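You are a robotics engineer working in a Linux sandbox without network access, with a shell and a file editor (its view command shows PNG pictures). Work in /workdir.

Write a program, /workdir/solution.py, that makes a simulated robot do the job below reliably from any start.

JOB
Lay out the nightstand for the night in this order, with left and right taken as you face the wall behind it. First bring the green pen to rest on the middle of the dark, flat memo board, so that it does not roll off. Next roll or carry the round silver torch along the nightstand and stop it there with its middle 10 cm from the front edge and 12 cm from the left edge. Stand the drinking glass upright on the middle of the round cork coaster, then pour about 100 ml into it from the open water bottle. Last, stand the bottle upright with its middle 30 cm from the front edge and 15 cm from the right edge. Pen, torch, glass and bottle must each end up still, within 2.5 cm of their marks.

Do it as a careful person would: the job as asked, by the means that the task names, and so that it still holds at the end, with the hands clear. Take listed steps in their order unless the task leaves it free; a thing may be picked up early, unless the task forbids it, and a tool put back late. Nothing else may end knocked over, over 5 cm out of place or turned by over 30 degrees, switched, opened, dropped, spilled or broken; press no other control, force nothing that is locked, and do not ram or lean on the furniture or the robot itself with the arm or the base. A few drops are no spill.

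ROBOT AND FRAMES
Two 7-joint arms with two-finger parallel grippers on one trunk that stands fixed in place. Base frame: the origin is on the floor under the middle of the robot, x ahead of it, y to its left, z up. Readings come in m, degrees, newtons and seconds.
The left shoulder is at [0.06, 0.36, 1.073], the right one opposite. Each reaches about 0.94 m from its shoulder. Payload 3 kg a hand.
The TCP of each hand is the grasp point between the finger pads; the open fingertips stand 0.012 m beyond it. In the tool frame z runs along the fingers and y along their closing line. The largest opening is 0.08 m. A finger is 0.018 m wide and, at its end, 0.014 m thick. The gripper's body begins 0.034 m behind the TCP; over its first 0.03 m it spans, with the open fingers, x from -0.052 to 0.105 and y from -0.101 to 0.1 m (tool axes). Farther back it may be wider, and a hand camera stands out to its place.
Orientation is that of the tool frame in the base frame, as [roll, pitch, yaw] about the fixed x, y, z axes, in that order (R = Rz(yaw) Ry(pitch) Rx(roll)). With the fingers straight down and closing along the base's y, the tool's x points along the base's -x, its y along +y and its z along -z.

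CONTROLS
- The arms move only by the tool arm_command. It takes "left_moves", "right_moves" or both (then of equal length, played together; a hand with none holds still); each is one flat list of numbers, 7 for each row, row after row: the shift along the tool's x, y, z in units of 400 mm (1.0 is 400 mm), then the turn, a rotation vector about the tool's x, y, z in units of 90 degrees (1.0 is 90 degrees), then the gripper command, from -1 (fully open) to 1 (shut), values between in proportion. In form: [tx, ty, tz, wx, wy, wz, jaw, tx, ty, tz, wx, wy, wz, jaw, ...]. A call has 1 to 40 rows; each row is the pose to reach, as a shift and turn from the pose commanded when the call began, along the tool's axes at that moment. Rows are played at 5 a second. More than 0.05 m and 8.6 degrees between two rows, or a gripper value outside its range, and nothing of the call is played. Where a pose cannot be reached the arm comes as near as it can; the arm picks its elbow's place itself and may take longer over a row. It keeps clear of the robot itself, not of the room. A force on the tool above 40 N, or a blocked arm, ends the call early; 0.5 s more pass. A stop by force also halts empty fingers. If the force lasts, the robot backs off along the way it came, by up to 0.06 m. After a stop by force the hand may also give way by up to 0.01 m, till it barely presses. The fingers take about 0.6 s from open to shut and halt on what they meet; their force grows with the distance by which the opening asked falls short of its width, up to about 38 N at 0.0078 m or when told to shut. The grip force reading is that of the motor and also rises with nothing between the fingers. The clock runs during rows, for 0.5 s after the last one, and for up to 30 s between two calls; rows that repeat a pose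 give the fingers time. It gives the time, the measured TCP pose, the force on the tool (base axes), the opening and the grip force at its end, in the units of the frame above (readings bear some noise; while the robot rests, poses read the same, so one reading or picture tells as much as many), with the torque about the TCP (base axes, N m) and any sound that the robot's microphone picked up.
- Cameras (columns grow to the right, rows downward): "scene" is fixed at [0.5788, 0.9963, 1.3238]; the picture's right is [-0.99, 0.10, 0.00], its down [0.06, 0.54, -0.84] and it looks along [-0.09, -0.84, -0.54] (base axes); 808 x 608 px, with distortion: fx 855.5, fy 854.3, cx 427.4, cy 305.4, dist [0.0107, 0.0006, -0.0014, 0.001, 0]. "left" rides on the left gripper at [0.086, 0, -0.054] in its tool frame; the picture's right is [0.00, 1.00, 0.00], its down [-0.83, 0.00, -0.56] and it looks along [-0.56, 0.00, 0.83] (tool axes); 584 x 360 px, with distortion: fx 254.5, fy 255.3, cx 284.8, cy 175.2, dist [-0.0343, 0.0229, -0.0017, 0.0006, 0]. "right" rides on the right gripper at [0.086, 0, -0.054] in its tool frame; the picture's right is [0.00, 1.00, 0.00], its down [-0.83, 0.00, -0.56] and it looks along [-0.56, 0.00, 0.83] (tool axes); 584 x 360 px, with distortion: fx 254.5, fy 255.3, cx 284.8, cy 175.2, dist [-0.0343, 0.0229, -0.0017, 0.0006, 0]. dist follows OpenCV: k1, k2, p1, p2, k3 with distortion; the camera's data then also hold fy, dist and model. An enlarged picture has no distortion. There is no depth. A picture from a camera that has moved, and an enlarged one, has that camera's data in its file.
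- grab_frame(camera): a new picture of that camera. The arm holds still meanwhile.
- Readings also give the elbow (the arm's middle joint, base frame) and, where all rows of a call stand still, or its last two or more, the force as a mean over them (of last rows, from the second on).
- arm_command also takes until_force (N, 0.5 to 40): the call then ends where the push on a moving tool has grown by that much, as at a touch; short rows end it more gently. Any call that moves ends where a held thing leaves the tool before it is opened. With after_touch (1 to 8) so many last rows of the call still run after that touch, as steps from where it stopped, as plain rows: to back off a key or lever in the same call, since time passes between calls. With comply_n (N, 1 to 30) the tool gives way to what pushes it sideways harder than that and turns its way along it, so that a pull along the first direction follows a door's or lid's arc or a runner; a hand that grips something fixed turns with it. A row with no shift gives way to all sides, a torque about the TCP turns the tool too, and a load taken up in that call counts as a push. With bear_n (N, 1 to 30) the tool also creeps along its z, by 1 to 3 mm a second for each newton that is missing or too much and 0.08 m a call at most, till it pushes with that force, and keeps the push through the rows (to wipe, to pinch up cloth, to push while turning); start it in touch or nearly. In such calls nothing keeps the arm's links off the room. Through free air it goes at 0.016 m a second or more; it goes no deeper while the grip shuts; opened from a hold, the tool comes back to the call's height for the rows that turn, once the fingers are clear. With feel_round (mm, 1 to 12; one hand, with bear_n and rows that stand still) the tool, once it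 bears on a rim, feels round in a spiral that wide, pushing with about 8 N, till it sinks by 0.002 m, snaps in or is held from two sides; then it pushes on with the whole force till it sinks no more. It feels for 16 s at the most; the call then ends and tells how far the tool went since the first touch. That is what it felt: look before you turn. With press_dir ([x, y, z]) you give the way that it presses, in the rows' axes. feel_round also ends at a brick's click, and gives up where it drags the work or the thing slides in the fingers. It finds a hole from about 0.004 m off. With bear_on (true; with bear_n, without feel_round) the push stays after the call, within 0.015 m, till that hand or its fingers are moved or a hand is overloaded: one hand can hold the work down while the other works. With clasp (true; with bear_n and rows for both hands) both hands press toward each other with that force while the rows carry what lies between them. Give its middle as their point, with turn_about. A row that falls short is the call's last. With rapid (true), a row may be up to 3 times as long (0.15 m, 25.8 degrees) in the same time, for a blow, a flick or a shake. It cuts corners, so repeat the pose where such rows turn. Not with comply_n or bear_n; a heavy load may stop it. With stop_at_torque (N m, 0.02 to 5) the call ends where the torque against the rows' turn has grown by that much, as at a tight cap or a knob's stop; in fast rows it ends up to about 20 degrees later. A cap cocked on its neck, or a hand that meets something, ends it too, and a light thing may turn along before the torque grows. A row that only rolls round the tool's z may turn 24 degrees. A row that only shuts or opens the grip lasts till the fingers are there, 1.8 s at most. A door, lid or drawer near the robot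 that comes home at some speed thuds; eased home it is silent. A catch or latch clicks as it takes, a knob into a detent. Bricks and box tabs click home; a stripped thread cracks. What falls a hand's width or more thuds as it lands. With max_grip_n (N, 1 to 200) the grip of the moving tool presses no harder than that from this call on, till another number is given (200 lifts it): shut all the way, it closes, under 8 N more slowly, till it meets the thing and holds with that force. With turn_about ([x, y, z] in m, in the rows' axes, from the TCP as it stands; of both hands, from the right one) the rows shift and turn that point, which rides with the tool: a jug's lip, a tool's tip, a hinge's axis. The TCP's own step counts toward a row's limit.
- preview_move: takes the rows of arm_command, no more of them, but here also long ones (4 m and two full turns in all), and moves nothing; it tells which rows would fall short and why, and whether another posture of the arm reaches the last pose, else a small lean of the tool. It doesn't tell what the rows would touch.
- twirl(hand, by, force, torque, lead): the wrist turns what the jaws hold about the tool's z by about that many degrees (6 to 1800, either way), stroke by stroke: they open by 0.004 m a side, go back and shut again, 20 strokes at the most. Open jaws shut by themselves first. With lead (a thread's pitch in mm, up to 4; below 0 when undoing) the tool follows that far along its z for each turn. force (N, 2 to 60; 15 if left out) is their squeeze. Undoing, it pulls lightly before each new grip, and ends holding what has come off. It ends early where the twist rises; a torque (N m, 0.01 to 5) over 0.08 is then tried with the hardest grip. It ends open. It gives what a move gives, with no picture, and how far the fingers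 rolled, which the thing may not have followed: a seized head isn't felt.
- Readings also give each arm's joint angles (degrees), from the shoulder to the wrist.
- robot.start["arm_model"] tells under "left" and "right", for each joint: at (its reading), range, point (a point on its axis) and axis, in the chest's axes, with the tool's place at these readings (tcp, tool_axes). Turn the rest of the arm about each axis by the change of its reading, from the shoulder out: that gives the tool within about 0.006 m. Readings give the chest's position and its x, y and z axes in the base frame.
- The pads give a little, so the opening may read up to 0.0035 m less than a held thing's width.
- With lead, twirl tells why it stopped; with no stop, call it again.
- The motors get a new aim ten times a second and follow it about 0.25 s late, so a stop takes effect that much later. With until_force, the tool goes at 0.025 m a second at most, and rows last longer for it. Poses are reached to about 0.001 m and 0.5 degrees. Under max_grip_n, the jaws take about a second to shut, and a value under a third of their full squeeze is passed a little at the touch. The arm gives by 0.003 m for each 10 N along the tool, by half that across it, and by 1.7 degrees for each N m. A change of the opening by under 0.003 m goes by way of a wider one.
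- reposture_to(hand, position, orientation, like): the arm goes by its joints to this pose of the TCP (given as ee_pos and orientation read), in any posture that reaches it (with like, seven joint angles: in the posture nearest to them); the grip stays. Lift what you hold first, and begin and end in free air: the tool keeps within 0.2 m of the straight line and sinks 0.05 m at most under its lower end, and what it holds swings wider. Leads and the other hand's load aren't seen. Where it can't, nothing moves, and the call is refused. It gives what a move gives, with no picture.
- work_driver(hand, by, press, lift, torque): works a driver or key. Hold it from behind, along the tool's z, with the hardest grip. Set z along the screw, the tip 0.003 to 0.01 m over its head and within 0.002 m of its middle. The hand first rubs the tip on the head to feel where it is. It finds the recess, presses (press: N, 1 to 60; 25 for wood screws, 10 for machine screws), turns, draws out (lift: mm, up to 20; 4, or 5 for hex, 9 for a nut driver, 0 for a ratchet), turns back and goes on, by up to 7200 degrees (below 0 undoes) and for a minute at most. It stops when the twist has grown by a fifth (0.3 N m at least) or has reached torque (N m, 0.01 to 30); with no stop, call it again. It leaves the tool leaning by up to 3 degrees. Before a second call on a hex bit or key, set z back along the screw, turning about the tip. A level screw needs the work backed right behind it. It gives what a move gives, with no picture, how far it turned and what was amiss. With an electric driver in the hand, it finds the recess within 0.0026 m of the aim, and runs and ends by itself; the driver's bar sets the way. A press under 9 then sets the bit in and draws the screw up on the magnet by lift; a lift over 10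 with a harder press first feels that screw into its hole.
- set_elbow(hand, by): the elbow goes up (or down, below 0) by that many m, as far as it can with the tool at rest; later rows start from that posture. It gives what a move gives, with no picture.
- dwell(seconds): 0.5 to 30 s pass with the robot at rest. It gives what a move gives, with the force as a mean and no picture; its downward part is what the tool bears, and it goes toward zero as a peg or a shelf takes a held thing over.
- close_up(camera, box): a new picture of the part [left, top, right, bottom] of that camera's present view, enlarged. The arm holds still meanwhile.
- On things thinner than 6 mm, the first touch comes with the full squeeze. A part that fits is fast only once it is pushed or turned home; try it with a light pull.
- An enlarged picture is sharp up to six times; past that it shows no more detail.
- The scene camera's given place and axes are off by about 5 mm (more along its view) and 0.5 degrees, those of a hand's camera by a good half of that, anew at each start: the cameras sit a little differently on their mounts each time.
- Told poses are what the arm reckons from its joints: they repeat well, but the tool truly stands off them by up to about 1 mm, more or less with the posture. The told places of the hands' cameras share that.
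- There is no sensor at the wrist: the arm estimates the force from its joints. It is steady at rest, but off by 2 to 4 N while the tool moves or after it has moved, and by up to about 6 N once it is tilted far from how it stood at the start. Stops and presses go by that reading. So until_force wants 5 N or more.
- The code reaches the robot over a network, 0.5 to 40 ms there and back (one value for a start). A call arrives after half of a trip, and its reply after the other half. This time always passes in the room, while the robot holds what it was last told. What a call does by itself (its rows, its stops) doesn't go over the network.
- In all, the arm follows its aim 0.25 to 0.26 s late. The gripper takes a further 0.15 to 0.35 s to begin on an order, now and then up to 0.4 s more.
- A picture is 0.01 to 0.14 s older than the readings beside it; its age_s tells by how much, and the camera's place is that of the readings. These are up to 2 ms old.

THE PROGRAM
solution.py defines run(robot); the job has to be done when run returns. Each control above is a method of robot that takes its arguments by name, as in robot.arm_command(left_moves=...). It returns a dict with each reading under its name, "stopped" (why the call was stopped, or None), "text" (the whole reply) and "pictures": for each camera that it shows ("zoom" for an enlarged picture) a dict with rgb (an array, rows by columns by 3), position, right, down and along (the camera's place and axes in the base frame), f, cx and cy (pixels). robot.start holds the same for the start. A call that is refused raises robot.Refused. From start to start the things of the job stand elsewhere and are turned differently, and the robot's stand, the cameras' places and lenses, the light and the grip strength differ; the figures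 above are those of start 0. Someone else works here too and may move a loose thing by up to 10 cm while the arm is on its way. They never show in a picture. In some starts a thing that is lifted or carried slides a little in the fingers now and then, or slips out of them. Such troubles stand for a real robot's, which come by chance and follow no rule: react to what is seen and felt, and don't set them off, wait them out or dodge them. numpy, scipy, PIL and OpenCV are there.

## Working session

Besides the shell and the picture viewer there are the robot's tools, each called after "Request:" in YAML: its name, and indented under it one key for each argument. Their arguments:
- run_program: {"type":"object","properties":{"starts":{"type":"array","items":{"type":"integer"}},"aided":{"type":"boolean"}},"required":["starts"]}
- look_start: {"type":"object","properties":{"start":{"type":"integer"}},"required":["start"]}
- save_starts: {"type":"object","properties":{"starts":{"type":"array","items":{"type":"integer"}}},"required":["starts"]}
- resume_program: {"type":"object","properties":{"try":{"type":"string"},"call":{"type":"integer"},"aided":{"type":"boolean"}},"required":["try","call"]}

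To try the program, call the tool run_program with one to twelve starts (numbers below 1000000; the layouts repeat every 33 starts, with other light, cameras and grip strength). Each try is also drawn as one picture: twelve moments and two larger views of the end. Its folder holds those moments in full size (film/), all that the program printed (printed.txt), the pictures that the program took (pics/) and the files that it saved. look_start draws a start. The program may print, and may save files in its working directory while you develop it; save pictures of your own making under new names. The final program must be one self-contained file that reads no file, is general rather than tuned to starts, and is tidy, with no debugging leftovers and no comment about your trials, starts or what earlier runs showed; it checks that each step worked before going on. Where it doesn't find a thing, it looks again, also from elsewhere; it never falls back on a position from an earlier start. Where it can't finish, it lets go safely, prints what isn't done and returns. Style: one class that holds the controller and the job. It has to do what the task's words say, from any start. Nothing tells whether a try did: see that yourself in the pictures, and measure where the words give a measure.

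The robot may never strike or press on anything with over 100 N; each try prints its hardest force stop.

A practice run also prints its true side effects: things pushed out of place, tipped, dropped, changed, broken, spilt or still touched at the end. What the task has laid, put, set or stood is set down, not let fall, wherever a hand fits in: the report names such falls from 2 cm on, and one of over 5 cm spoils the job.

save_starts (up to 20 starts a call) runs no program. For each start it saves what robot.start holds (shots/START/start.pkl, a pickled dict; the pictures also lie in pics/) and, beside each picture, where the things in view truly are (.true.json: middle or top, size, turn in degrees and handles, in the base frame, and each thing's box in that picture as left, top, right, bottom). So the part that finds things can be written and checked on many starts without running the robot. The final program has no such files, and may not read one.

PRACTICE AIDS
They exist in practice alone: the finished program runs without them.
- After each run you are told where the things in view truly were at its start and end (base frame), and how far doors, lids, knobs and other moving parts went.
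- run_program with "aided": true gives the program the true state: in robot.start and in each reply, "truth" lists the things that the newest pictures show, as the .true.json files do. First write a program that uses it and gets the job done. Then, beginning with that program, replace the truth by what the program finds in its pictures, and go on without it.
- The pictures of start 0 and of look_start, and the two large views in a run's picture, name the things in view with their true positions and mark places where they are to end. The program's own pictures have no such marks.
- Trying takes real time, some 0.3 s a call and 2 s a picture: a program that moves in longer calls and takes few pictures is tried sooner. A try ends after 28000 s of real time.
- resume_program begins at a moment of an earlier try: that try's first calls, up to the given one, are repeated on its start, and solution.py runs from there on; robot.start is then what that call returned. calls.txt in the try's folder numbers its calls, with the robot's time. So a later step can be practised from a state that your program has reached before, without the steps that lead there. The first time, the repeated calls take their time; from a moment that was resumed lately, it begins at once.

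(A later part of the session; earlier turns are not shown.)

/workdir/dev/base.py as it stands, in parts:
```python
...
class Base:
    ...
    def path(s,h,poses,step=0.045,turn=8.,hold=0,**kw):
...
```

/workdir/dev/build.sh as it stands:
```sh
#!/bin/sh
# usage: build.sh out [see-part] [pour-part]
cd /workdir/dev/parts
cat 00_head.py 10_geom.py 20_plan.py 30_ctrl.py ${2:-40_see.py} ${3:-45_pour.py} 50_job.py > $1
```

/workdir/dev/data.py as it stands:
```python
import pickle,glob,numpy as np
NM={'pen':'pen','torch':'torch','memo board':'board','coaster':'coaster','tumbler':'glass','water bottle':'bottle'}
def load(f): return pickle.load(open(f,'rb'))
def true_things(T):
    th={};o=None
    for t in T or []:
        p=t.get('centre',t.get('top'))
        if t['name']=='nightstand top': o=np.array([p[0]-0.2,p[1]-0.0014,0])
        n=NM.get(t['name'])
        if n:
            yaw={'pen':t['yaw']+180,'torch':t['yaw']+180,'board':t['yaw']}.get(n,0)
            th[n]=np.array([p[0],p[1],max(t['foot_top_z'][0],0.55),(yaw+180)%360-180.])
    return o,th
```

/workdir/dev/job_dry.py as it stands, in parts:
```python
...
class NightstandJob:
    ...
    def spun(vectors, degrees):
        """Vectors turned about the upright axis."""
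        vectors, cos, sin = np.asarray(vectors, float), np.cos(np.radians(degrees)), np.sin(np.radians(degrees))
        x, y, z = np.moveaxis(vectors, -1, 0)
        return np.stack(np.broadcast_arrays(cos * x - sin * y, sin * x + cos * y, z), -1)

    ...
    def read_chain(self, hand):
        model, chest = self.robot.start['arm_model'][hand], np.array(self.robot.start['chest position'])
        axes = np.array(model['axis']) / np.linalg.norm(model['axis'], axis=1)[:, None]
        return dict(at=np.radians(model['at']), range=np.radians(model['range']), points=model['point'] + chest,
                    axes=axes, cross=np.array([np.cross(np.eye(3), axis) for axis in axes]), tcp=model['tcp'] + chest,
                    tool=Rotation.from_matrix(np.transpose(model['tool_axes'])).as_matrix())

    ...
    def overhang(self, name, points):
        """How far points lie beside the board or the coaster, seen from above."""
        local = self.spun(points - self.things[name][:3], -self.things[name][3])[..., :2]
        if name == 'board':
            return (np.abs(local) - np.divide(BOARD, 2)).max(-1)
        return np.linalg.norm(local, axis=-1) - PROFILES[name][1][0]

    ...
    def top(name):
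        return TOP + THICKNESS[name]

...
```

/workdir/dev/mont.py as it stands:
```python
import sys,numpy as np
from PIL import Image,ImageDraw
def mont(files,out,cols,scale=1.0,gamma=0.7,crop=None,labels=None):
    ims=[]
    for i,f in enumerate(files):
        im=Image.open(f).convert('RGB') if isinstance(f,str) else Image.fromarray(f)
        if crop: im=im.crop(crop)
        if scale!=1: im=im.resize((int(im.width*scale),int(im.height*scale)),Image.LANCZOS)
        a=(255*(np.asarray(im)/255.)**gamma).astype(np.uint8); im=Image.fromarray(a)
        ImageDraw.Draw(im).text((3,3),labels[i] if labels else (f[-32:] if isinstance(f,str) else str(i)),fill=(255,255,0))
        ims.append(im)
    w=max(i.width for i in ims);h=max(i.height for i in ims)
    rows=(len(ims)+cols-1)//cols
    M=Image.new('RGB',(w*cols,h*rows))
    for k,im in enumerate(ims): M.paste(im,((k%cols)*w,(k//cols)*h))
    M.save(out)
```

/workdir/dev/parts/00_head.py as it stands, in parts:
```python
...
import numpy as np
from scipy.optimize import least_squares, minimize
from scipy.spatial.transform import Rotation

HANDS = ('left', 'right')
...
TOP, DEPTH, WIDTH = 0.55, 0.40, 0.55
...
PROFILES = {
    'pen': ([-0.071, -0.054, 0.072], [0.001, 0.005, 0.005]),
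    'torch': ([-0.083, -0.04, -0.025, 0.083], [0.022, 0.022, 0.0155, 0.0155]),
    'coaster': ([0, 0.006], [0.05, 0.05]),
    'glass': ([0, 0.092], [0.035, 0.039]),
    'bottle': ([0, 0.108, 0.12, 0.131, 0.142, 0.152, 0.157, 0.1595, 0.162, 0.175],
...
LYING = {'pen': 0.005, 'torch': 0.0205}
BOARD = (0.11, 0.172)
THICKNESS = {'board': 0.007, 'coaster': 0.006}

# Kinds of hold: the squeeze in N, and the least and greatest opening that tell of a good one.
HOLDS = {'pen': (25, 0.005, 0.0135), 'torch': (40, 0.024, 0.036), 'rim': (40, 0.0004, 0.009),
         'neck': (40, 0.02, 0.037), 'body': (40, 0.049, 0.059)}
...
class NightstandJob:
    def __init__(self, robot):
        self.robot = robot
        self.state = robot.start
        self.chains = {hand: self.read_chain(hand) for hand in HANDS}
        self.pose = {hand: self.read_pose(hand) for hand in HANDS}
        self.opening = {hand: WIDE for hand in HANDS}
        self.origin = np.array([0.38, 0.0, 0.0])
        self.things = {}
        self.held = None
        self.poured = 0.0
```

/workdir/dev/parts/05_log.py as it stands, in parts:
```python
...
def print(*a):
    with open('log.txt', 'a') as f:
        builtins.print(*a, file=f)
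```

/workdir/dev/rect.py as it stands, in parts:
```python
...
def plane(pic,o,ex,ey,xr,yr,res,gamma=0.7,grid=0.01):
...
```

View /workdir/dev/m1.png

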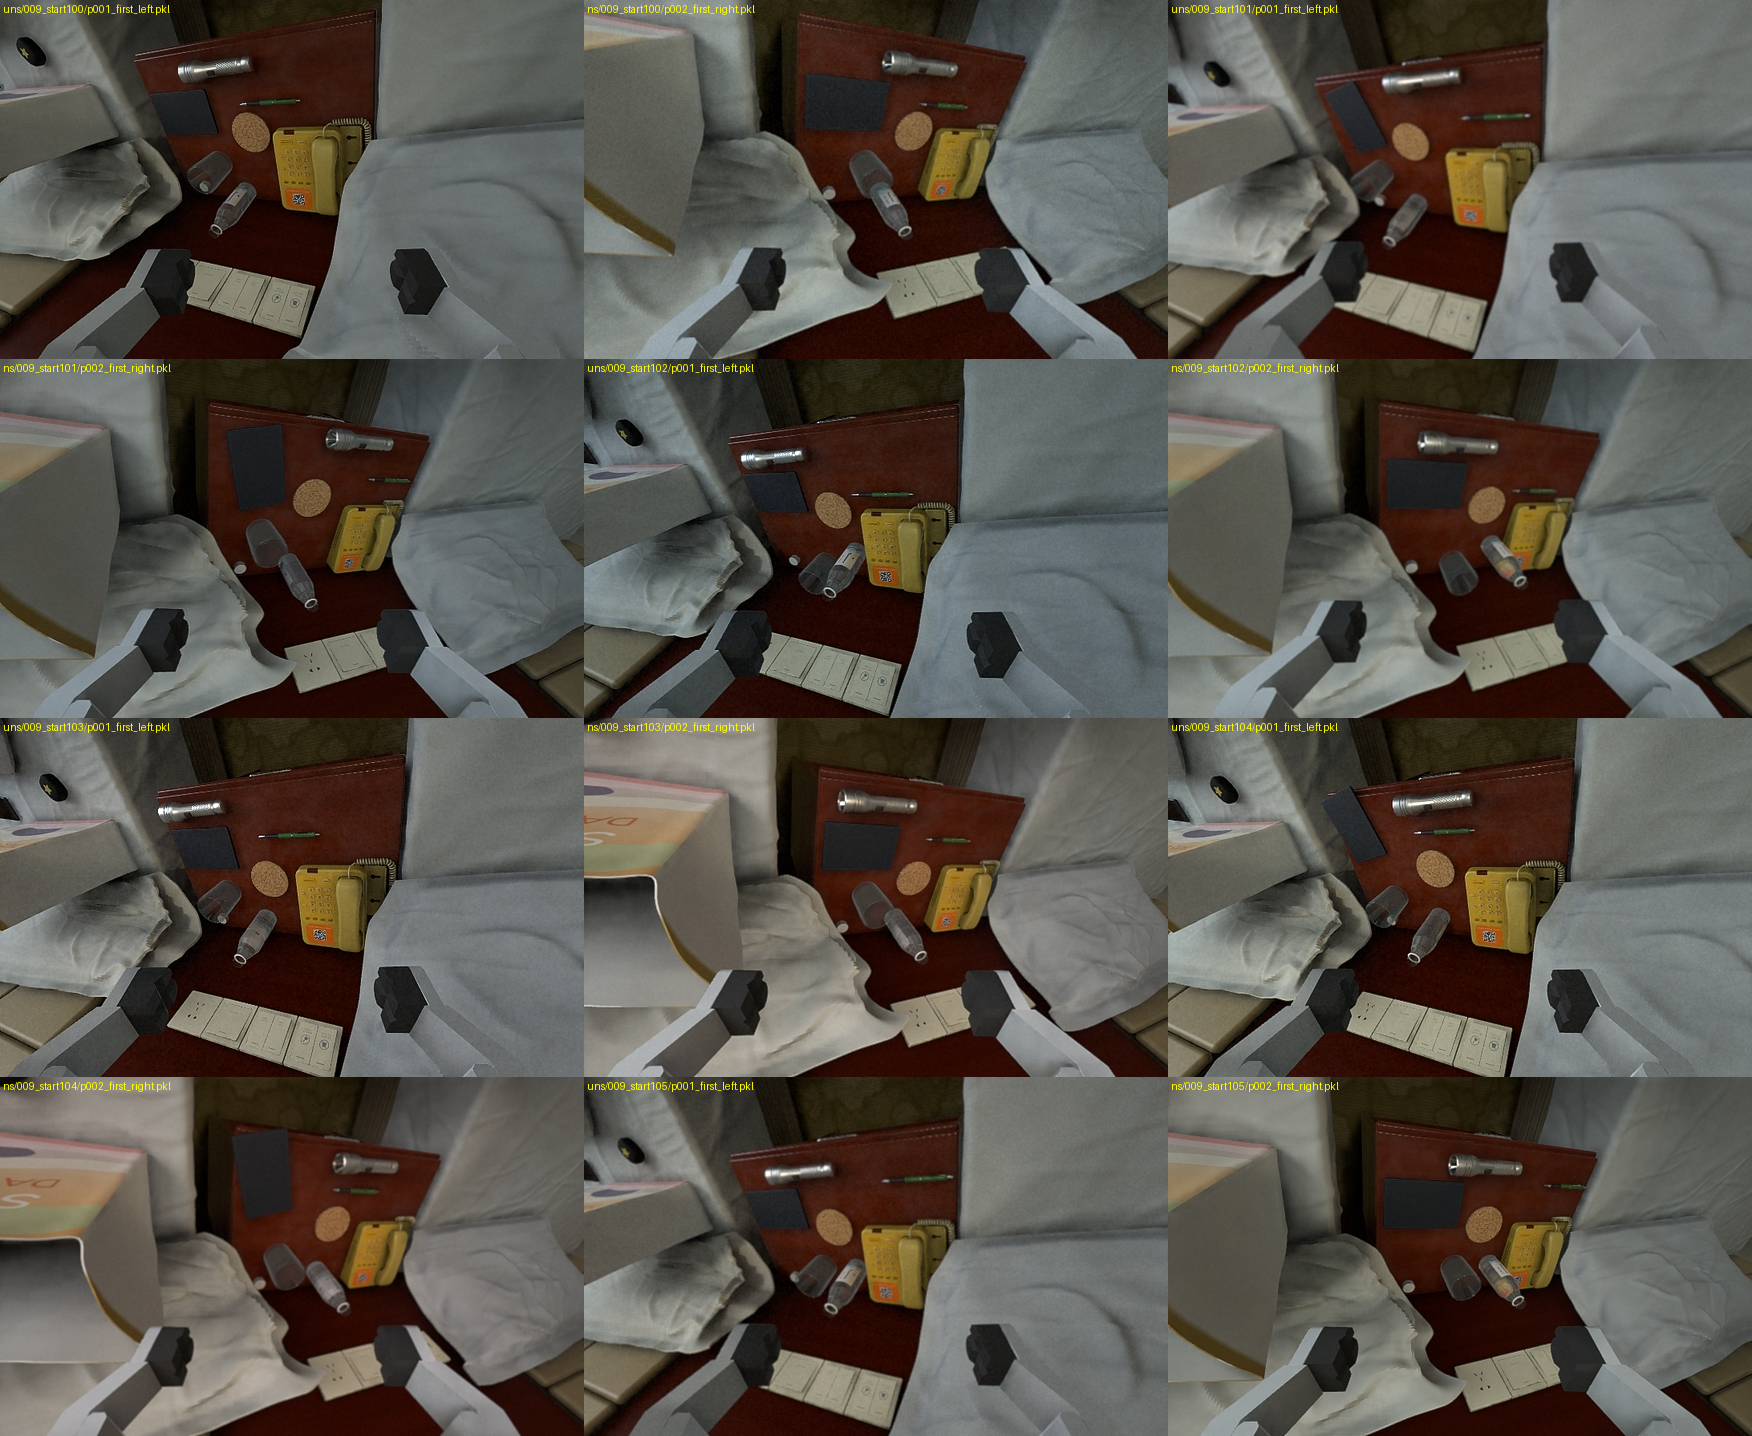

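```bash
cd /workdir/dev; python - <<'E'
from data import *; from rect import plane; from base import *; from mont import mont
fs=sorted(glob.glob('/workdir/runs/009_start*/p00[12]*'))
acc=[]
for f in fs:
    d=load(f);h=d['camera'];s=d['state'];p=np.array(s[h+'_ee_pos']);R=rpy(s[h+'_orientation'])
    acc.append(plane(d['pic'],p+0.009*R[:,0],R[:,1],R[:,2],(-0.075,0.075),(-0.03,0.03),0.0001,gamma=0.6))
w=[]
for f in fs[:2]:
    d=load(f); w.append(plane(d['pic'],d['origin']+[0.402,0,0],[0,-1,0],[0,0,1],(-0.25,0.2),(0.74,0.9),0.0003,gamma=0.8,grid=0.02))
mont([acc[0],acc[3]]+w,'m1.png',1,1.0,gamma=1)
E
```

```text
(no output)
```

View /workdir/dev/m1.png

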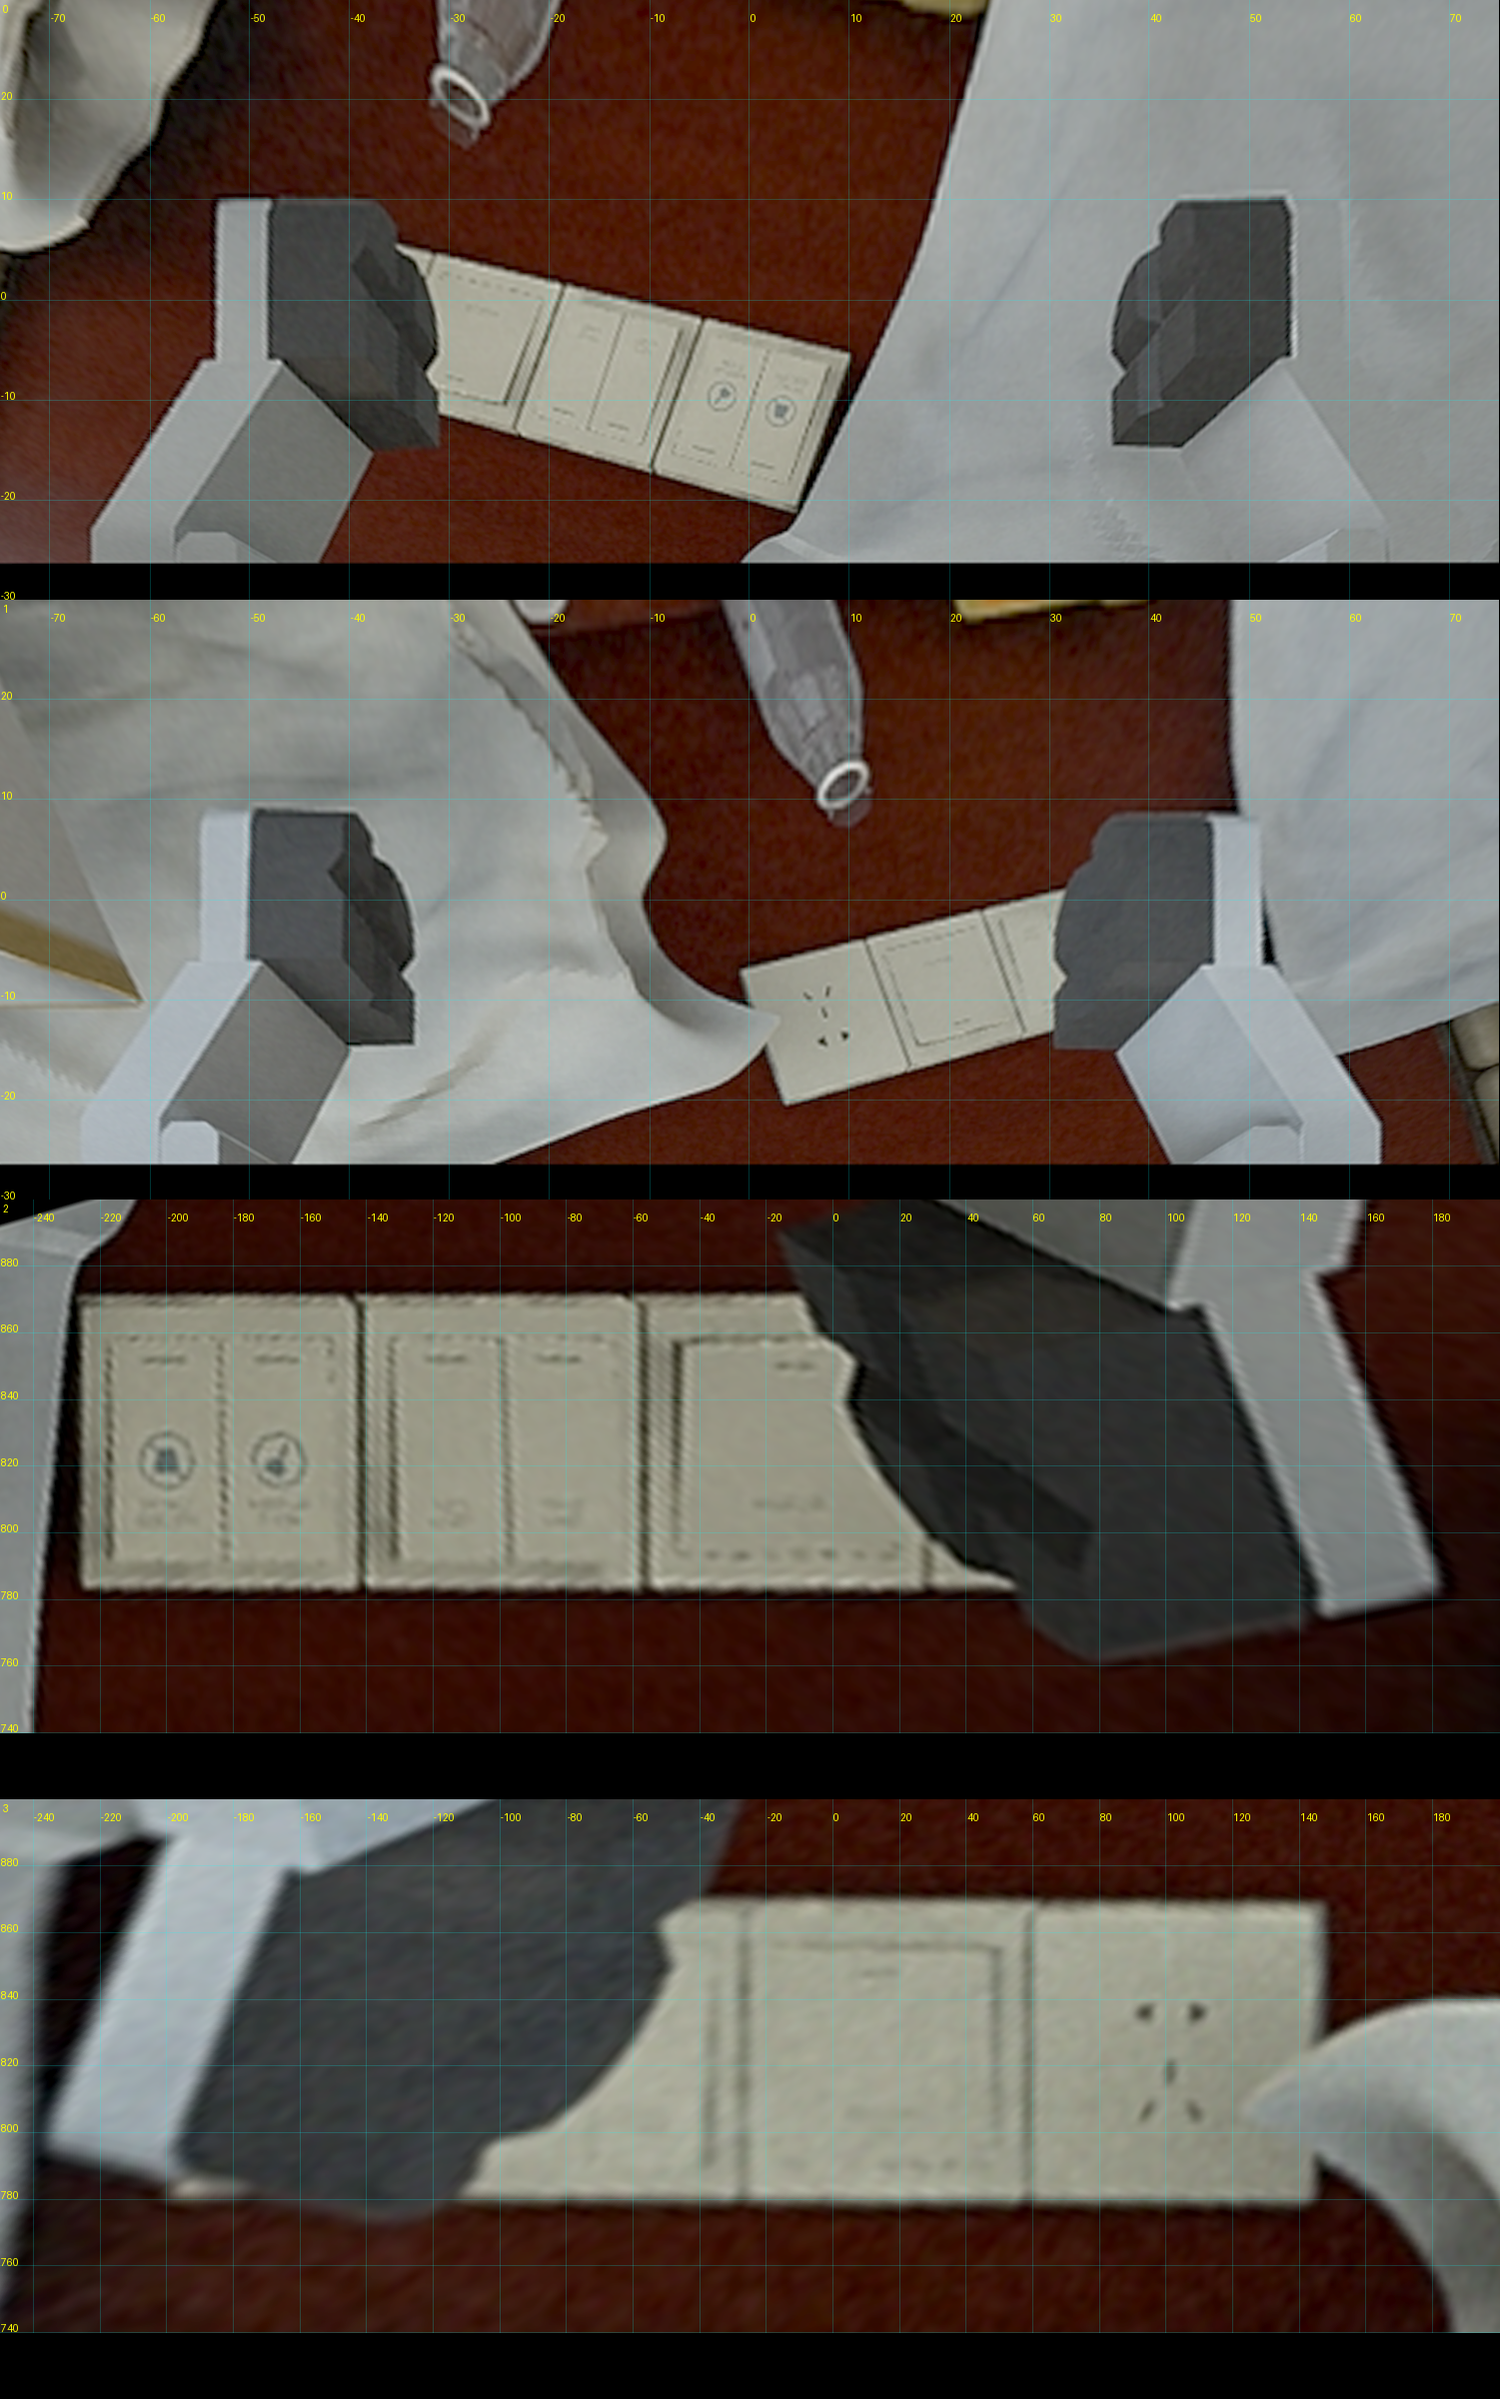

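```bash
cd /workdir/dev; python - <<'E'
s=open('parts/00_head.py').read()
s=s.replace("from scipy.optimize import least_squares, minimize\nfrom scipy.spatial.transform import Rotation\n","from scipy.ndimage import map_coordinates\nfrom scipy.optimize import least_squares\nfrom scipy.spatial.transform import Rotation, Slerp\n")
s=s.replace("""
# Kinds of hold:""","""
# How the round things show: for each part its cue, its profile, and whether each of its two ends has an edge.
PARTS = {
    'pen': [('green', ([-0.02, 0.063], [0.005, 0.005]), (1, 1)), ('grey', ([-0.054, -0.02], [0.0045, 0.005]), (0, 0)),
            ('light', ([-0.068, -0.054], [0.002, 0.004]), (0, 0))],
    'torch': [('grey', PROFILES['torch'], (1, 1))],
    'coaster': [('cork', PROFILES['coaster'], (1, 1))],
    'glass': [('grey', PROFILES['glass'], (1, 1))],
    'bottle': [('grey', tuple(values[:6] for values in PROFILES['bottle']), (1, 0)),
               ('light', ([0.1585, 0.1605], [0.0152, 0.0152]), (1, 1))],
}
# Straight edges that tell where the nightstand is and how the cameras sit: its top and the switch plate over it in
# (u, v, z), and a finger's dark pad in the tool frame.
TOP_EDGES = [[(0, -0.26, 0.535), (0, 0.26, 0.535)], [(0.02, -0.275, TOP), (0.22, -0.275, TOP)],
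             [(0.02, 0.275, TOP), (0.17, 0.275, TOP)]]
PLATE_EDGES = [[(0.402, -0.14, 0.78), (0.402, 0.22, 0.78)], [(0.406, -0.14, 0.867), (0.406, 0.22, 0.867)],
               [(0.404, -0.146, 0.785), (0.404, -0.146, 0.862)], [(0.404, 0.224, 0.785), (0.404, 0.224, 0.862)]]
PAD_EDGES = [[(0.009, 0.041, 0.0095), (0.009, 0.048, 0.0095)], [(0.009, 0.049, 0.008), (0.009, 0.049, -0.005)],
             [(0.009, 0.047, -0.0075), (0.009, 0.0405, -0.014)]]

# Kinds of hold:""")
s=s.replace("        self.things = {}\n","        self.mounts = {hand: np.zeros(6) for hand in HANDS}\n        self.white = {}\n        self.things = {}\n")
open('parts/00_head.py','w').write(s)
E
cat > parts/42_see.py <<'E'

    # ---------------------------------------------------------------- pictures and edges

    def read_picture(self, hand, picture):
        """A picture's camera and its cues: maps that drop by one or more across a clear edge of their kind of thing."""
        rgb = picture['rgb'].astype(np.float32)
        if hand not in self.white:
            self.white[hand] = np.median(rgb[rgb.min(2) >= np.percentile(rgb.min(2), 75)], 0)    # the bedding
        red, green, blue = np.moveaxis(cv2.GaussianBlur(rgb, (0, 0), 0.7) / self.white[hand] + 0.03, -1, 0)
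        cues = {'light': green / 0.3,
                'grey': np.minimum(blue / red, 0.95) / 0.3,
                'slate': np.minimum(blue / red, 1.15) * np.clip((0.95 - green) / 0.35, 0, 1) / 0.5,
                'green': np.clip(green / np.maximum(red, blue) - 1, 0, 1) / 0.25,
                'cork': np.clip(green - blue, 0, 0.35) * np.clip((red / green - 1.18) / 0.1, 0, 1) / 0.12,
                'wood': np.minimum(red / green, 2) / 0.5}
        return dict(self.read_camera(picture), hand=hand, cues=cues)

    @staticmethod
    def read_camera(picture):
        return dict(place=np.array(picture['position']), f=picture['f'], centre=np.array([picture['cx'], picture['cy']]),
                    axes=np.array([picture['right'], picture['down'], picture['along']]))

    @staticmethod
    def mounted(view, mount):
        """A view whose camera is shifted and turned along its own axes."""
        return dict(view, place=view['place'] + mount[:3] @ view['axes'],
                    axes=Rotation.from_rotvec(mount[3:]).as_matrix() @ view['axes'])

    @staticmethod
    def project(view, points):
        """Pixels of points, and how many pixels a metre spans there."""
        local = (points - view['place']) @ view['axes'].T
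        scale = view['f'] / np.maximum(local[..., 2:], 0.01)
        return local[..., :2] * scale + view['centre'], scale

    @staticmethod
    def sample(view, cue, pixels):
        return map_coordinates(view['cues'][cue], [pixels[..., 1], pixels[..., 0]], order=1, cval=np.nan)

    @staticmethod
    def lines(ends, count):
        ends = np.asarray(ends, float)
        return ends[..., :1, :] + np.diff(ends, axis=-2) * (np.arange(count)[:, None] + 0.5) / count

    def outlines(self, name, things, eye, count):
        """What the eye sees of a batch of things: for each part its cue and its curves (thing, curve, point, 3)."""
        yaws, feet = things[:, 3, None, None], things[:, None, None, :3] + [0, 0, LYING.get(name, 0)]
        eye = self.spun(eye - feet, -yaws)
        if name == 'board':
            corners = np.array([(1, -1, 0), (1, 1, 0), (-1, 1, 0), (-1, -1, 0), (1, -1, 0)]) * np.r_[BOARD, 0] / 2
            sides = self.lines(np.stack([corners[:-1], corners[1:]], 1), count)
            hidden = ((eye - sides) * sides.mean(1, keepdims=True)).sum(-1, keepdims=True) < 0
            return [('slate', feet + self.spun(sides + hidden * [0, 0, THICKNESS[name]], yaws))]
        roll = int(name in LYING)
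        x, y, height = np.moveaxis(np.roll(eye[:, 0], -roll, -1), -1, 0)
        bearing, steps, parts = np.arctan2(y, x), (np.arange(count) + 0.5) / count, []
        for cue, (places, radii), ends in PARTS[name]:
            along = places[0] + steps * (places[-1] - places[0])
            radius = np.interp(along, places, radii)
            half = np.arccos(np.clip((radius + np.gradient(radius, along) * (height - along)) / np.hypot(x, y), -1, 1))
            curves = [(along, radius, bearing + half), (along, radius, bearing - half)]
            for end, outward in np.array([(0, -1), (-1, 1)])[np.flatnonzero(ends)]:
                facing = outward * (height - places[end]) > 0
                span = np.where(facing, np.pi - half[:, [end]], half[:, [end]])
                curves.append((places[end], radii[end], bearing + np.pi * facing + span * (2 * steps - 1)))
            local = np.stack([np.stack(np.broadcast_arrays(r * np.cos(angle), r * np.sin(angle), s), -1)
                              for s, r, angle in curves], 1)
            parts.append((cue, feet + self.spun(np.roll(local, roll, -1), yaws)))
        return parts

    def edges(self, view, curves):
        """For the points of a part's curves: pixels, outward normals, weights and pixels a metre."""
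        pixels, scale = self.project(view, curves)
        normals = np.gradient(pixels, axis=-2)[..., ::-1] * (1, -1)
        lengths = np.linalg.norm(normals, axis=-1, keepdims=True) + 1e-9
        outward = (normals * (pixels - pixels.mean((-3, -2), keepdims=True))).sum((-2, -1), keepdims=True)
        return pixels, normals * np.sign(outward) / lengths, np.minimum(lengths[..., 0] * curves.shape[-2] / 12, 1), scale

    def agreement(self, sights, reach):
        """The share of the outlines (each a view, a cue and curves) that shows as an edge within reach, less the
        share that shows the wrong way round."""
        total = weight = 0
        for view, cue, curves in sights:
            pixels, normals, weights, scale = self.edges(view, curves)
            step = normals * np.maximum(reach * scale, 1.5)
            drop = np.nan_to_num(self.sample(view, cue, pixels - step) - self.sample(view, cue, pixels + step))
            total, weight = total + (np.clip(drop, -1, 1) * weights).sum((-2, -1)), weight + weights.sum((-2, -1))
        return total / weight

    def fit(self, sights, guess, spread, reaches):
        """Refines numbers, known to within a spread, so that the outlines they give lie on the pictures' edges."""
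        def misfit(change):
            gaps = [((self.project(view, curves)[0] - pixels) * normals).sum(-1).ravel()
                    for (view, _, curves), (pixels, normals) in zip(sights(guess + change * spread), targets)]
            return np.r_[np.concatenate(gaps), change]

        change = np.zeros(len(guess))
        for reach in reaches:
            targets = []
            for view, cue, curves in sights(guess + change * spread):
                pixels, normals, weights, scale = self.edges(view, curves)
                offsets = np.maximum(reach * scale, 2) * np.linspace(-1, 1, 21)
                inner, outer = (self.sample(view, cue, pixels[..., None, :] + normals[..., None, :] * (offsets + side)[..., None])
                                for side in (-1, 1))
                drop = np.nan_to_num(inner - outer).clip(0) * np.hanning(27)[3:-3] ** 0.5
                peak = drop ** 6 + 1e-12
                found = (peak * offsets).sum(-1, keepdims=True) / peak.sum(-1, keepdims=True)
                trust = weights * np.clip(2 * drop.max(-1) - 0.3, 0, 1)
                targets.append((pixels + normals * found, normals * trust[..., None] * 0.7))
            change = least_squares(misfit, change, loss='soft_l1', f_scale=0.7, max_nfev=12, xtol=1e-3).x
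        return guess + change * spread

    # ---------------------------------------------------------------- finding things

    def room_sights(self, views, origin, count):
        return [(view, cue, self.lines(edges, count) + origin[..., None, None, :]) for view in views
                for cue, edges in (('wood', TOP_EDGES), ('light', PLATE_EDGES))]

    def pad_sights(self, view, tool):
        place, turn = tool
        return [(view, 'slate', place + self.lines(np.multiply(PAD_EDGES, (1, side, 1)), 8) @ turn.T) for side in (-1, 1)]

    def calibrate(self, views, tools):
        """Finds the nightstand and how each camera truly sits on its hand; tells how well the pictures agree."""
        def sights(numbers):
            seen = [self.mounted(view, mount) for view, mount in zip(views, numbers[2:].reshape(-1, 6))]
            return (self.room_sights(seen, np.r_[numbers[:2], 0], 20)
                    + [sight for view, tool in zip(seen, tools) for sight in self.pad_sights(view, tool)])

        shifts = np.array(list(product(np.arange(-0.011, 0.012, 0.001), repeat=3)))
        guess = []
        for view, tool in zip(views, tools):
            moved = [(view, cue, curves - (shifts @ view['axes'])[:, None, None]) for _, cue, curves in self.pad_sights(view, tool)]
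            guess += [*shifts[np.argmax(self.agreement(moved, 0.001) - 300 * (shifts ** 2).sum(1))], 0, 0, 0]
        seen = [self.mounted(view, mount) for view, mount in zip(views, np.reshape(guess, (-1, 6)))]
        origins = self.origin + list(product(np.arange(-0.12, 0.121, 0.004), np.arange(-0.14, 0.141, 0.004), (0,)))
        origin = origins[self.agreement(self.room_sights(seen, origins, 10), 0.006).argmax()]
        spread = np.r_[0.02, 0.02, np.tile(np.repeat([0.004, 0.006], 3), len(views))]
        numbers = self.fit(sights, np.r_[origin[:2], guess], spread, (0.008, 0.004, 0.002, 0.002))
        self.origin = np.r_[numbers[:2], 0]
        self.mounts.update(zip([view['hand'] for view in views], numbers[2:].reshape(-1, 6)))
        return self.agreement(sights(numbers), 0.002)

    def resting(self, name, places):
        """Things at these places (x, y, yaw), each with its foot on what lies there."""
        things = np.insert(np.reshape(places, (-1, 3)).astype(float), 2, TOP, 1)
        for support in set(THICKNESS) & set(self.things) - {name} if name not in THICKNESS else ():
            things[self.overhang(support, things[:, :3]) < 0, 2] = self.top(support)
        return things

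    def sights(self, name, things, views, count):
        return [(view, *part) for view in views for part in self.outlines(name, things, view['place'], count)]

    def refine(self, name, thing, views, spread=0.01):
        """A thing's pose fitted to the pictures, and how well they agree with it."""
        def sights(place):
            return self.sights(name, np.insert(place, 2, thing[2])[None], views, 12)

        place = self.fit(sights, thing[[0, 1, 3]], np.array([spread, spread, 5]), (0.005, 0.003, 0.002))
        return np.insert(place, 2, thing[2]), self.agreement(sights(place), 0.002)[0]

    def search(self, name, views, spots, yaws):
        """The pose of a thing, near one of these spots and yaws, that the pictures agree with best, and how well."""
        if name not in LYING and name != 'board':
            yaws = [0]
        else:
            cue, marks = ('slate', [(0.03, 0, 0), (-0.03, 0, 0)]) if name == 'board' else (PARTS[name][0][0], [(0, 0, LYING[name])])
            middles = self.resting(name, np.c_[spots, np.zeros(len(spots))])[:, None, :3] + marks
            shown = sum(np.nan_to_num(self.sample(view, cue, self.project(view, middles)[0])).sum(1) for view in views)
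            spots = spots[np.argsort(-shown)[:1500]]
        things = self.resting(name, [(*spot, yaw) for spot in spots for yaw in yaws])
        scores = np.concatenate([self.agreement(self.sights(name, things[k:k + 4000], views, 5), 0.004)
                                 for k in range(0, len(things), 4000)])
        found = []
        for _ in range(3):
            thing = things[scores.argmax()]
            found.append(self.refine(name, thing, views))
            scores[(np.linalg.norm(things - thing, axis=1) < 40) & (np.linalg.norm((things - thing)[:, :2], axis=1) < 0.015)] = -1
        return sorted(found, key=lambda pair: -pair[1])
E
cat > pt.py <<'E'
"""offline perception harness"""
import os,sys,time,importlib,subprocess
from data import *; from base import rpy
subprocess.run(['/workdir/dev/build.sh',f'/tmp/job_see{os.getpid()}.py','42_see.py']); sys.path.insert(0,'/tmp')
J=importlib.import_module(f'job_see{os.getpid()}'); os.remove(f'/tmp/job_see{os.getpid()}.py')
np.set_printoptions(precision=1,suppress=True,linewidth=170)
class R0: start=load('/workdir/shots/0/start.pkl')
def job(): return J.NightstandJob(R0)
def tool(d): h=d['camera']; return np.array(d['state'][h+'_ee_pos']),rpy(d['state'][h+'_orientation'])
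def undist(d):
    import cv2
    p=d['pic']
    if p.get('dist') is None: return p
    K=np.array([[p['f'],0,p['cx']],[0,p['fy'],p['cy']],[0,0,1]]);K2=K.copy();K2[1,1]=p['f']
    return dict(p,rgb=cv2.undistort(p['rgb'],K,np.array(p['dist']),None,K2),dist=None)
def files(run,pat): return sorted(glob.glob(f'{run}/p*_{pat}*.pkl'))
def view(j,d,mount=True):
    v=j.read_picture(d['camera'],undist(d)); return j.mounted(v,j.mounts[d['camera']]) if mount else v
def calibrated(run):
    j=job(); ds=[load(f) for f in files(run,'first')]
    q=j.calibrate([view(j,d,False) for d in ds],[tool(d) for d in ds]); return j,q,ds
def draw(j,sights,rgbs,scale=2):
    import cv2
    out={}
    for v,cue,curves in sights:
        k=v['hand']
        if k not in out: out[k]=cv2.resize((255*(rgbs[k]/255.)**0.7).astype(np.uint8),None,fx=scale,fy=scale,interpolation=cv2.INTER_CUBIC)
        for p in j.project(v,curves)[0].reshape(-1,2):
            if np.abs(p).max()<3000: cv2.circle(out[k],tuple(np.round((p+.5)*scale-.5).astype(int).tolist()),1,(0,255,255),-1)
    return list(out.values())
RUNS=sorted(glob.glob('/workdir/runs/008*')+glob.glob('/workdir/runs/009*'))
E
cat > t2.py <<'E'
from pt import *
for run in RUNS:
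    t=time.time(); j,q,ds=calibrated(run)
    print(run[-8:],'%.2f'%q,(j.origin-ds[-1]['origin'])[:2]*1000,*[np.r_[m[:3]*1000,np.degrees(m[3:])*10] for m in j.mounts.values()],'%.1fs'%(time.time()-t))
E
OMP_NUM_THREADS=1 python t2.py
```

```text
_start41 0.65 [1.2 1.9] [-0.4 -1.3 -1.7  0.2 -0.1  2.8] [-1.  -0.5 -1.   4.  -4.6  1.6] 0.9s
_start51 0.70 [-6.4  0.7] [-1.4  3.7 -5.  -3.8  1.2 -0. ] [ 0.4 -0.2 -1.5  1.4 -8.1  2.7] 0.9s
_start57 0.65 [-7.4 -0.4] [ 0.2  1.4  1.7 -5.6  1.7  0.3] [ 0.   0.8  1.6 -7.6 -3.8 -2.7] 0.8s
_start64 0.67 [ 0.2 -0.1] [-1.6 -0.1  1.   0.9  0.3  0.1] [ 0.   0.5  0.6 -0.6 -3.1  2.2] 0.8s
start100 0.70 [-0.2  1.1] [-2.1  1.5  3.3  1.3  1.7 -2.2] [-4.6  0.9 -1.4 -1.2 -2.6  3.1] 0.7s
start101 0.67 [-9.2 -0.8] [-1.2  1.8 -5.3 -6.   1.1  2.1] [ 0.4  0.2 -1.6 -5.2 -6.1  3.9] 0.5s
start102 0.65 [-6.9  0.7] [ 1.9  1.2  2.4 -5.3 -0.1  0.7] [-3.2  3.6 -2.2 -2.8 -4.5 -0.2] 0.7s
start103 0.65 [0.6 1.1] [ 3.4  1.3  5.3  3.1 -0.8  0.2] [ 1.6  0.2  1.5 -3.3 -4.8  2.1] 1.0s
start104 0.64 [-1.8  1.7] [-0.7 -0.6  0.4 -1.1  0.2  2.3] [-0.7 -2.2 -5.6  1.9 -8.9  4.2] 1.0s
start105 0.61 [-8.2  1.8] [-2.9  0.7 -2.  -3.1 -1.3  0.6] [-0.9  1.7  0.7 -7.  -5.7  1.9] 0.9s
start106 0.68 [0.7 0.9] [ 0.   1.2  3.5 -0.1  1.7  0.2] [ -1.8   2.9 -10.9   3.3  -7.9   8.3] 0.9s
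start107 0.63 [ 1.  -0.1] [-1.5  1.1 -2.5 -3.7  1.5  0.5] [ 0.8  1.3  0.8 -0.7 -1.7  0.4] 0.9s
start108 0.68 [-7.8  1.4] [ 0.4  0.7 -1.8 -0.4  6.3 -0.6] [ 1.8  2.4  6.2 -2.2 -6.8  2. ] 0.9s
start109 0.70 [-0.2 -1.2] [-1.5 -1.6  0.3  1.5 -0.3  6.1] [ 0.2  0.  -5.6 -2.6 -2.3 -2.6] 0.9s
_start99 0.61 [-0.  -1.2] [-2.3  4.   9.  -0.9  0.8  0.1] [ 1.4  2.7 -0.8  0.2 -0.5  0.7] 0.9s
```

```bash
cd /workdir/dev; cat > t3.py <<'E'
from pt import *
from itertools import product
from mont import mont
def err(n,t,T):
    e=(t-T); per=180 if n=='board' else 360
    return np.r_[e[:2]*1000,(e[3]+per/2)%per-per/2 if n in('pen','torch','board') else 0]
ims=[]
for run in RUNS[int(sys.argv[1])::2]:
    j,q,ds=calibrated(run); j.origin=ds[-1]['origin']; j.mounts={h:np.zeros(6) for h in j.mounts}
    ds=[load(f) for f in files(run,'survey')[:2]]; vs=[view(j,d) for d in ds]; T=ds[-1]['things']
    spots=j.origin[:2]+list(product(np.arange(0,0.4,0.004),np.arange(-0.275,0.276,0.004)))
    out=run[-4:];t=time.time();S=[]
    for n in ('board','coaster','pen','torch','bottle','glass'):
        r=j.search(n,vs,spots,np.arange(0,180 if n=='board' else 360,7.5)); j.things[n]=r[0][0]
        e=err(n,r[0][0],T[n]); other=max([q for x,q in r if np.abs(err(n,x,r[0][0])).max()>10]+[0])
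        out+=' | %s %.0f %.0f %.0f q%.2f/%.2f'%(n[:3],*e,r[0][1],other); S+=j.sights(n,r[0][0][None],vs,12)
    print(out,'%.0fs'%(time.time()-t),flush=True)
    if not ims: ims=draw(j,S+j.room_sights(vs,j.origin,20),{d['camera']:d['pic']['rgb'] for d in ds},3); mont(ims,f'm{int(sys.argv[1])+1}.png',1,gamma=1)
E
export OMP_NUM_THREADS=1; python t3.py 0 > d1.txt 2>&1 & python t3.py 1 > d2.txt 2>&1; wait; cat d1.txt d2.txt
```

```text
rt41 | boa -0 -0 -0 q0.76/0.41 | coa 1 1 0 q0.78/0.30 | pen 2 1 -0 q0.64/0.55 | tor 1 -0 -1 q0.52/0.43 | bot -0 1 0 q0.84/0.25 | gla -1 0 0 q0.81/0.41 7s
rt57 | boa 2 -1 0 q0.77/0.57 | coa 1 -1 0 q0.81/0.34 | pen 2 -2 -0 q0.83/0.69 | tor -0 -3 -0 q0.62/0.43 | bot 1 -1 0 q0.85/0.32 | gla 1 -2 0 q0.90/0.43 9s
t100 | boa -3 4 -0 q0.73/0.36 | coa -3 2 0 q0.73/0.37 | pen -1 0 -0 q0.57/0.52 | tor -3 2 -1 q0.57/0.46 | bot -2 2 0 q0.92/0.40 | gla -3 2 0 q0.93/0.45 7s
t102 | boa -2 2 0 q0.67/0.49 | coa -1 -2 0 q0.61/0.22 | pen 0 -4 0 q0.64/0.56 | tor -2 -7 1 q0.62/0.33 | bot -3 1 0 q0.63/0.23 | gla -4 2 0 q0.69/0.41 7s
t104 | boa 2 -2 0 q0.72/0.39 | coa 1 -1 0 q0.82/0.32 | pen 3 3 -0 q0.84/0.69 | tor 1 -4 1 q0.68/0.51 | bot 1 -0 0 q0.84/0.30 | gla 1 -1 0 q0.86/0.46 7s
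t106 | boa -1 -2 -0 q0.63/0.38 | coa -1 0 0 q0.81/0.27 | pen -0 1 -0 q0.84/0.66 | tor -1 -7 1 q0.65/0.53 | bot -1 2 0 q0.73/0.47 | gla -4 1 0 q0.68/0.35 7s
t108 | boa -4 -3 0 q0.76/0.50 | coa -3 -0 0 q0.74/0.35 | pen -2 5 0 q0.66/0.50 | tor -6 -4 0 q0.57/0.51 | bot -2 0 0 q0.75/0.29 | gla -1 -1 0 q0.80/0.43 7s
rt99 | boa -6 -2 -0 q0.70/0.40 | coa -3 -1 0 q0.75/0.33 | pen -4 -13 180 q0.47/0.46 | tor -7 -2 -0 q0.43/0.37 | bot -3 -3 0 q0.95/0.30 | gla -4 -2 0 q0.84/0.47 7s
rt51 | boa -3 -2 1 q0.58/0.33 | coa -3 0 0 q0.58/0.28 | pen -1 -1 -1 q0.44/0.42 | tor -3 -5 -1 q0.50/0.43 | bot -3 3 0 q0.54/0.33 | gla 0 2 0 q0.81/0.49 7s
rt64 | boa -0 -0 0 q0.86/0.43 | coa 0 1 0 q0.90/0.34 | pen 1 1 -0 q0.86/0.66 | tor -1 1 0 q0.65/0.49 | bot 0 1 0 q1.00/0.31 | gla 0 0 0 q0.93/0.44 8s
t101 | boa 2 -2 0 q0.79/0.39 | coa 3 -2 0 q0.84/0.32 | pen 4 2 -0 q0.84/0.69 | tor 2 -1 0 q0.59/0.52 | bot 2 -3 0 q0.65/0.31 | gla 3 -2 0 q0.78/0.49 7s
t103 | boa -3 -3 0 q0.57/0.34 | coa -3 -7 0 q0.60/0.35 | pen -4 -7 -0 q0.30/0.25 | tor -5 -19 1 q0.41/0.37 | bot 0 -6 0 q0.78/0.25 | gla -2 -6 0 q0.75/0.45 7s
t105 | boa 0 -1 0 q0.87/0.41 | coa 1 0 0 q0.89/0.36 | pen 2 -1 -0 q0.84/0.70 | tor -0 -0 1 q0.69/0.47 | bot 1 0 0 q0.92/0.27 | gla 0 -1 0 q0.89/0.36 7s
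t107 | boa -0 -1 -0 q0.76/0.38 | coa 1 1 0 q0.81/0.35 | pen 2 3 -1 q0.54/0.39 | tor 1 -2 -1 q0.53/0.42 | bot 1 1 0 q0.88/0.24 | gla -0 -0 0 q0.79/0.41 7s
t109 | boa 1 -0 0 q0.68/0.44 | coa 3 -0 0 q0.81/0.39 | pen 3 2 -0 q0.62/0.58 | tor -1 -1 0 q0.55/0.43 | bot 1 -1 0 q0.98/0.23 | gla 2 -1 0 q0.88/0.47 7s
```

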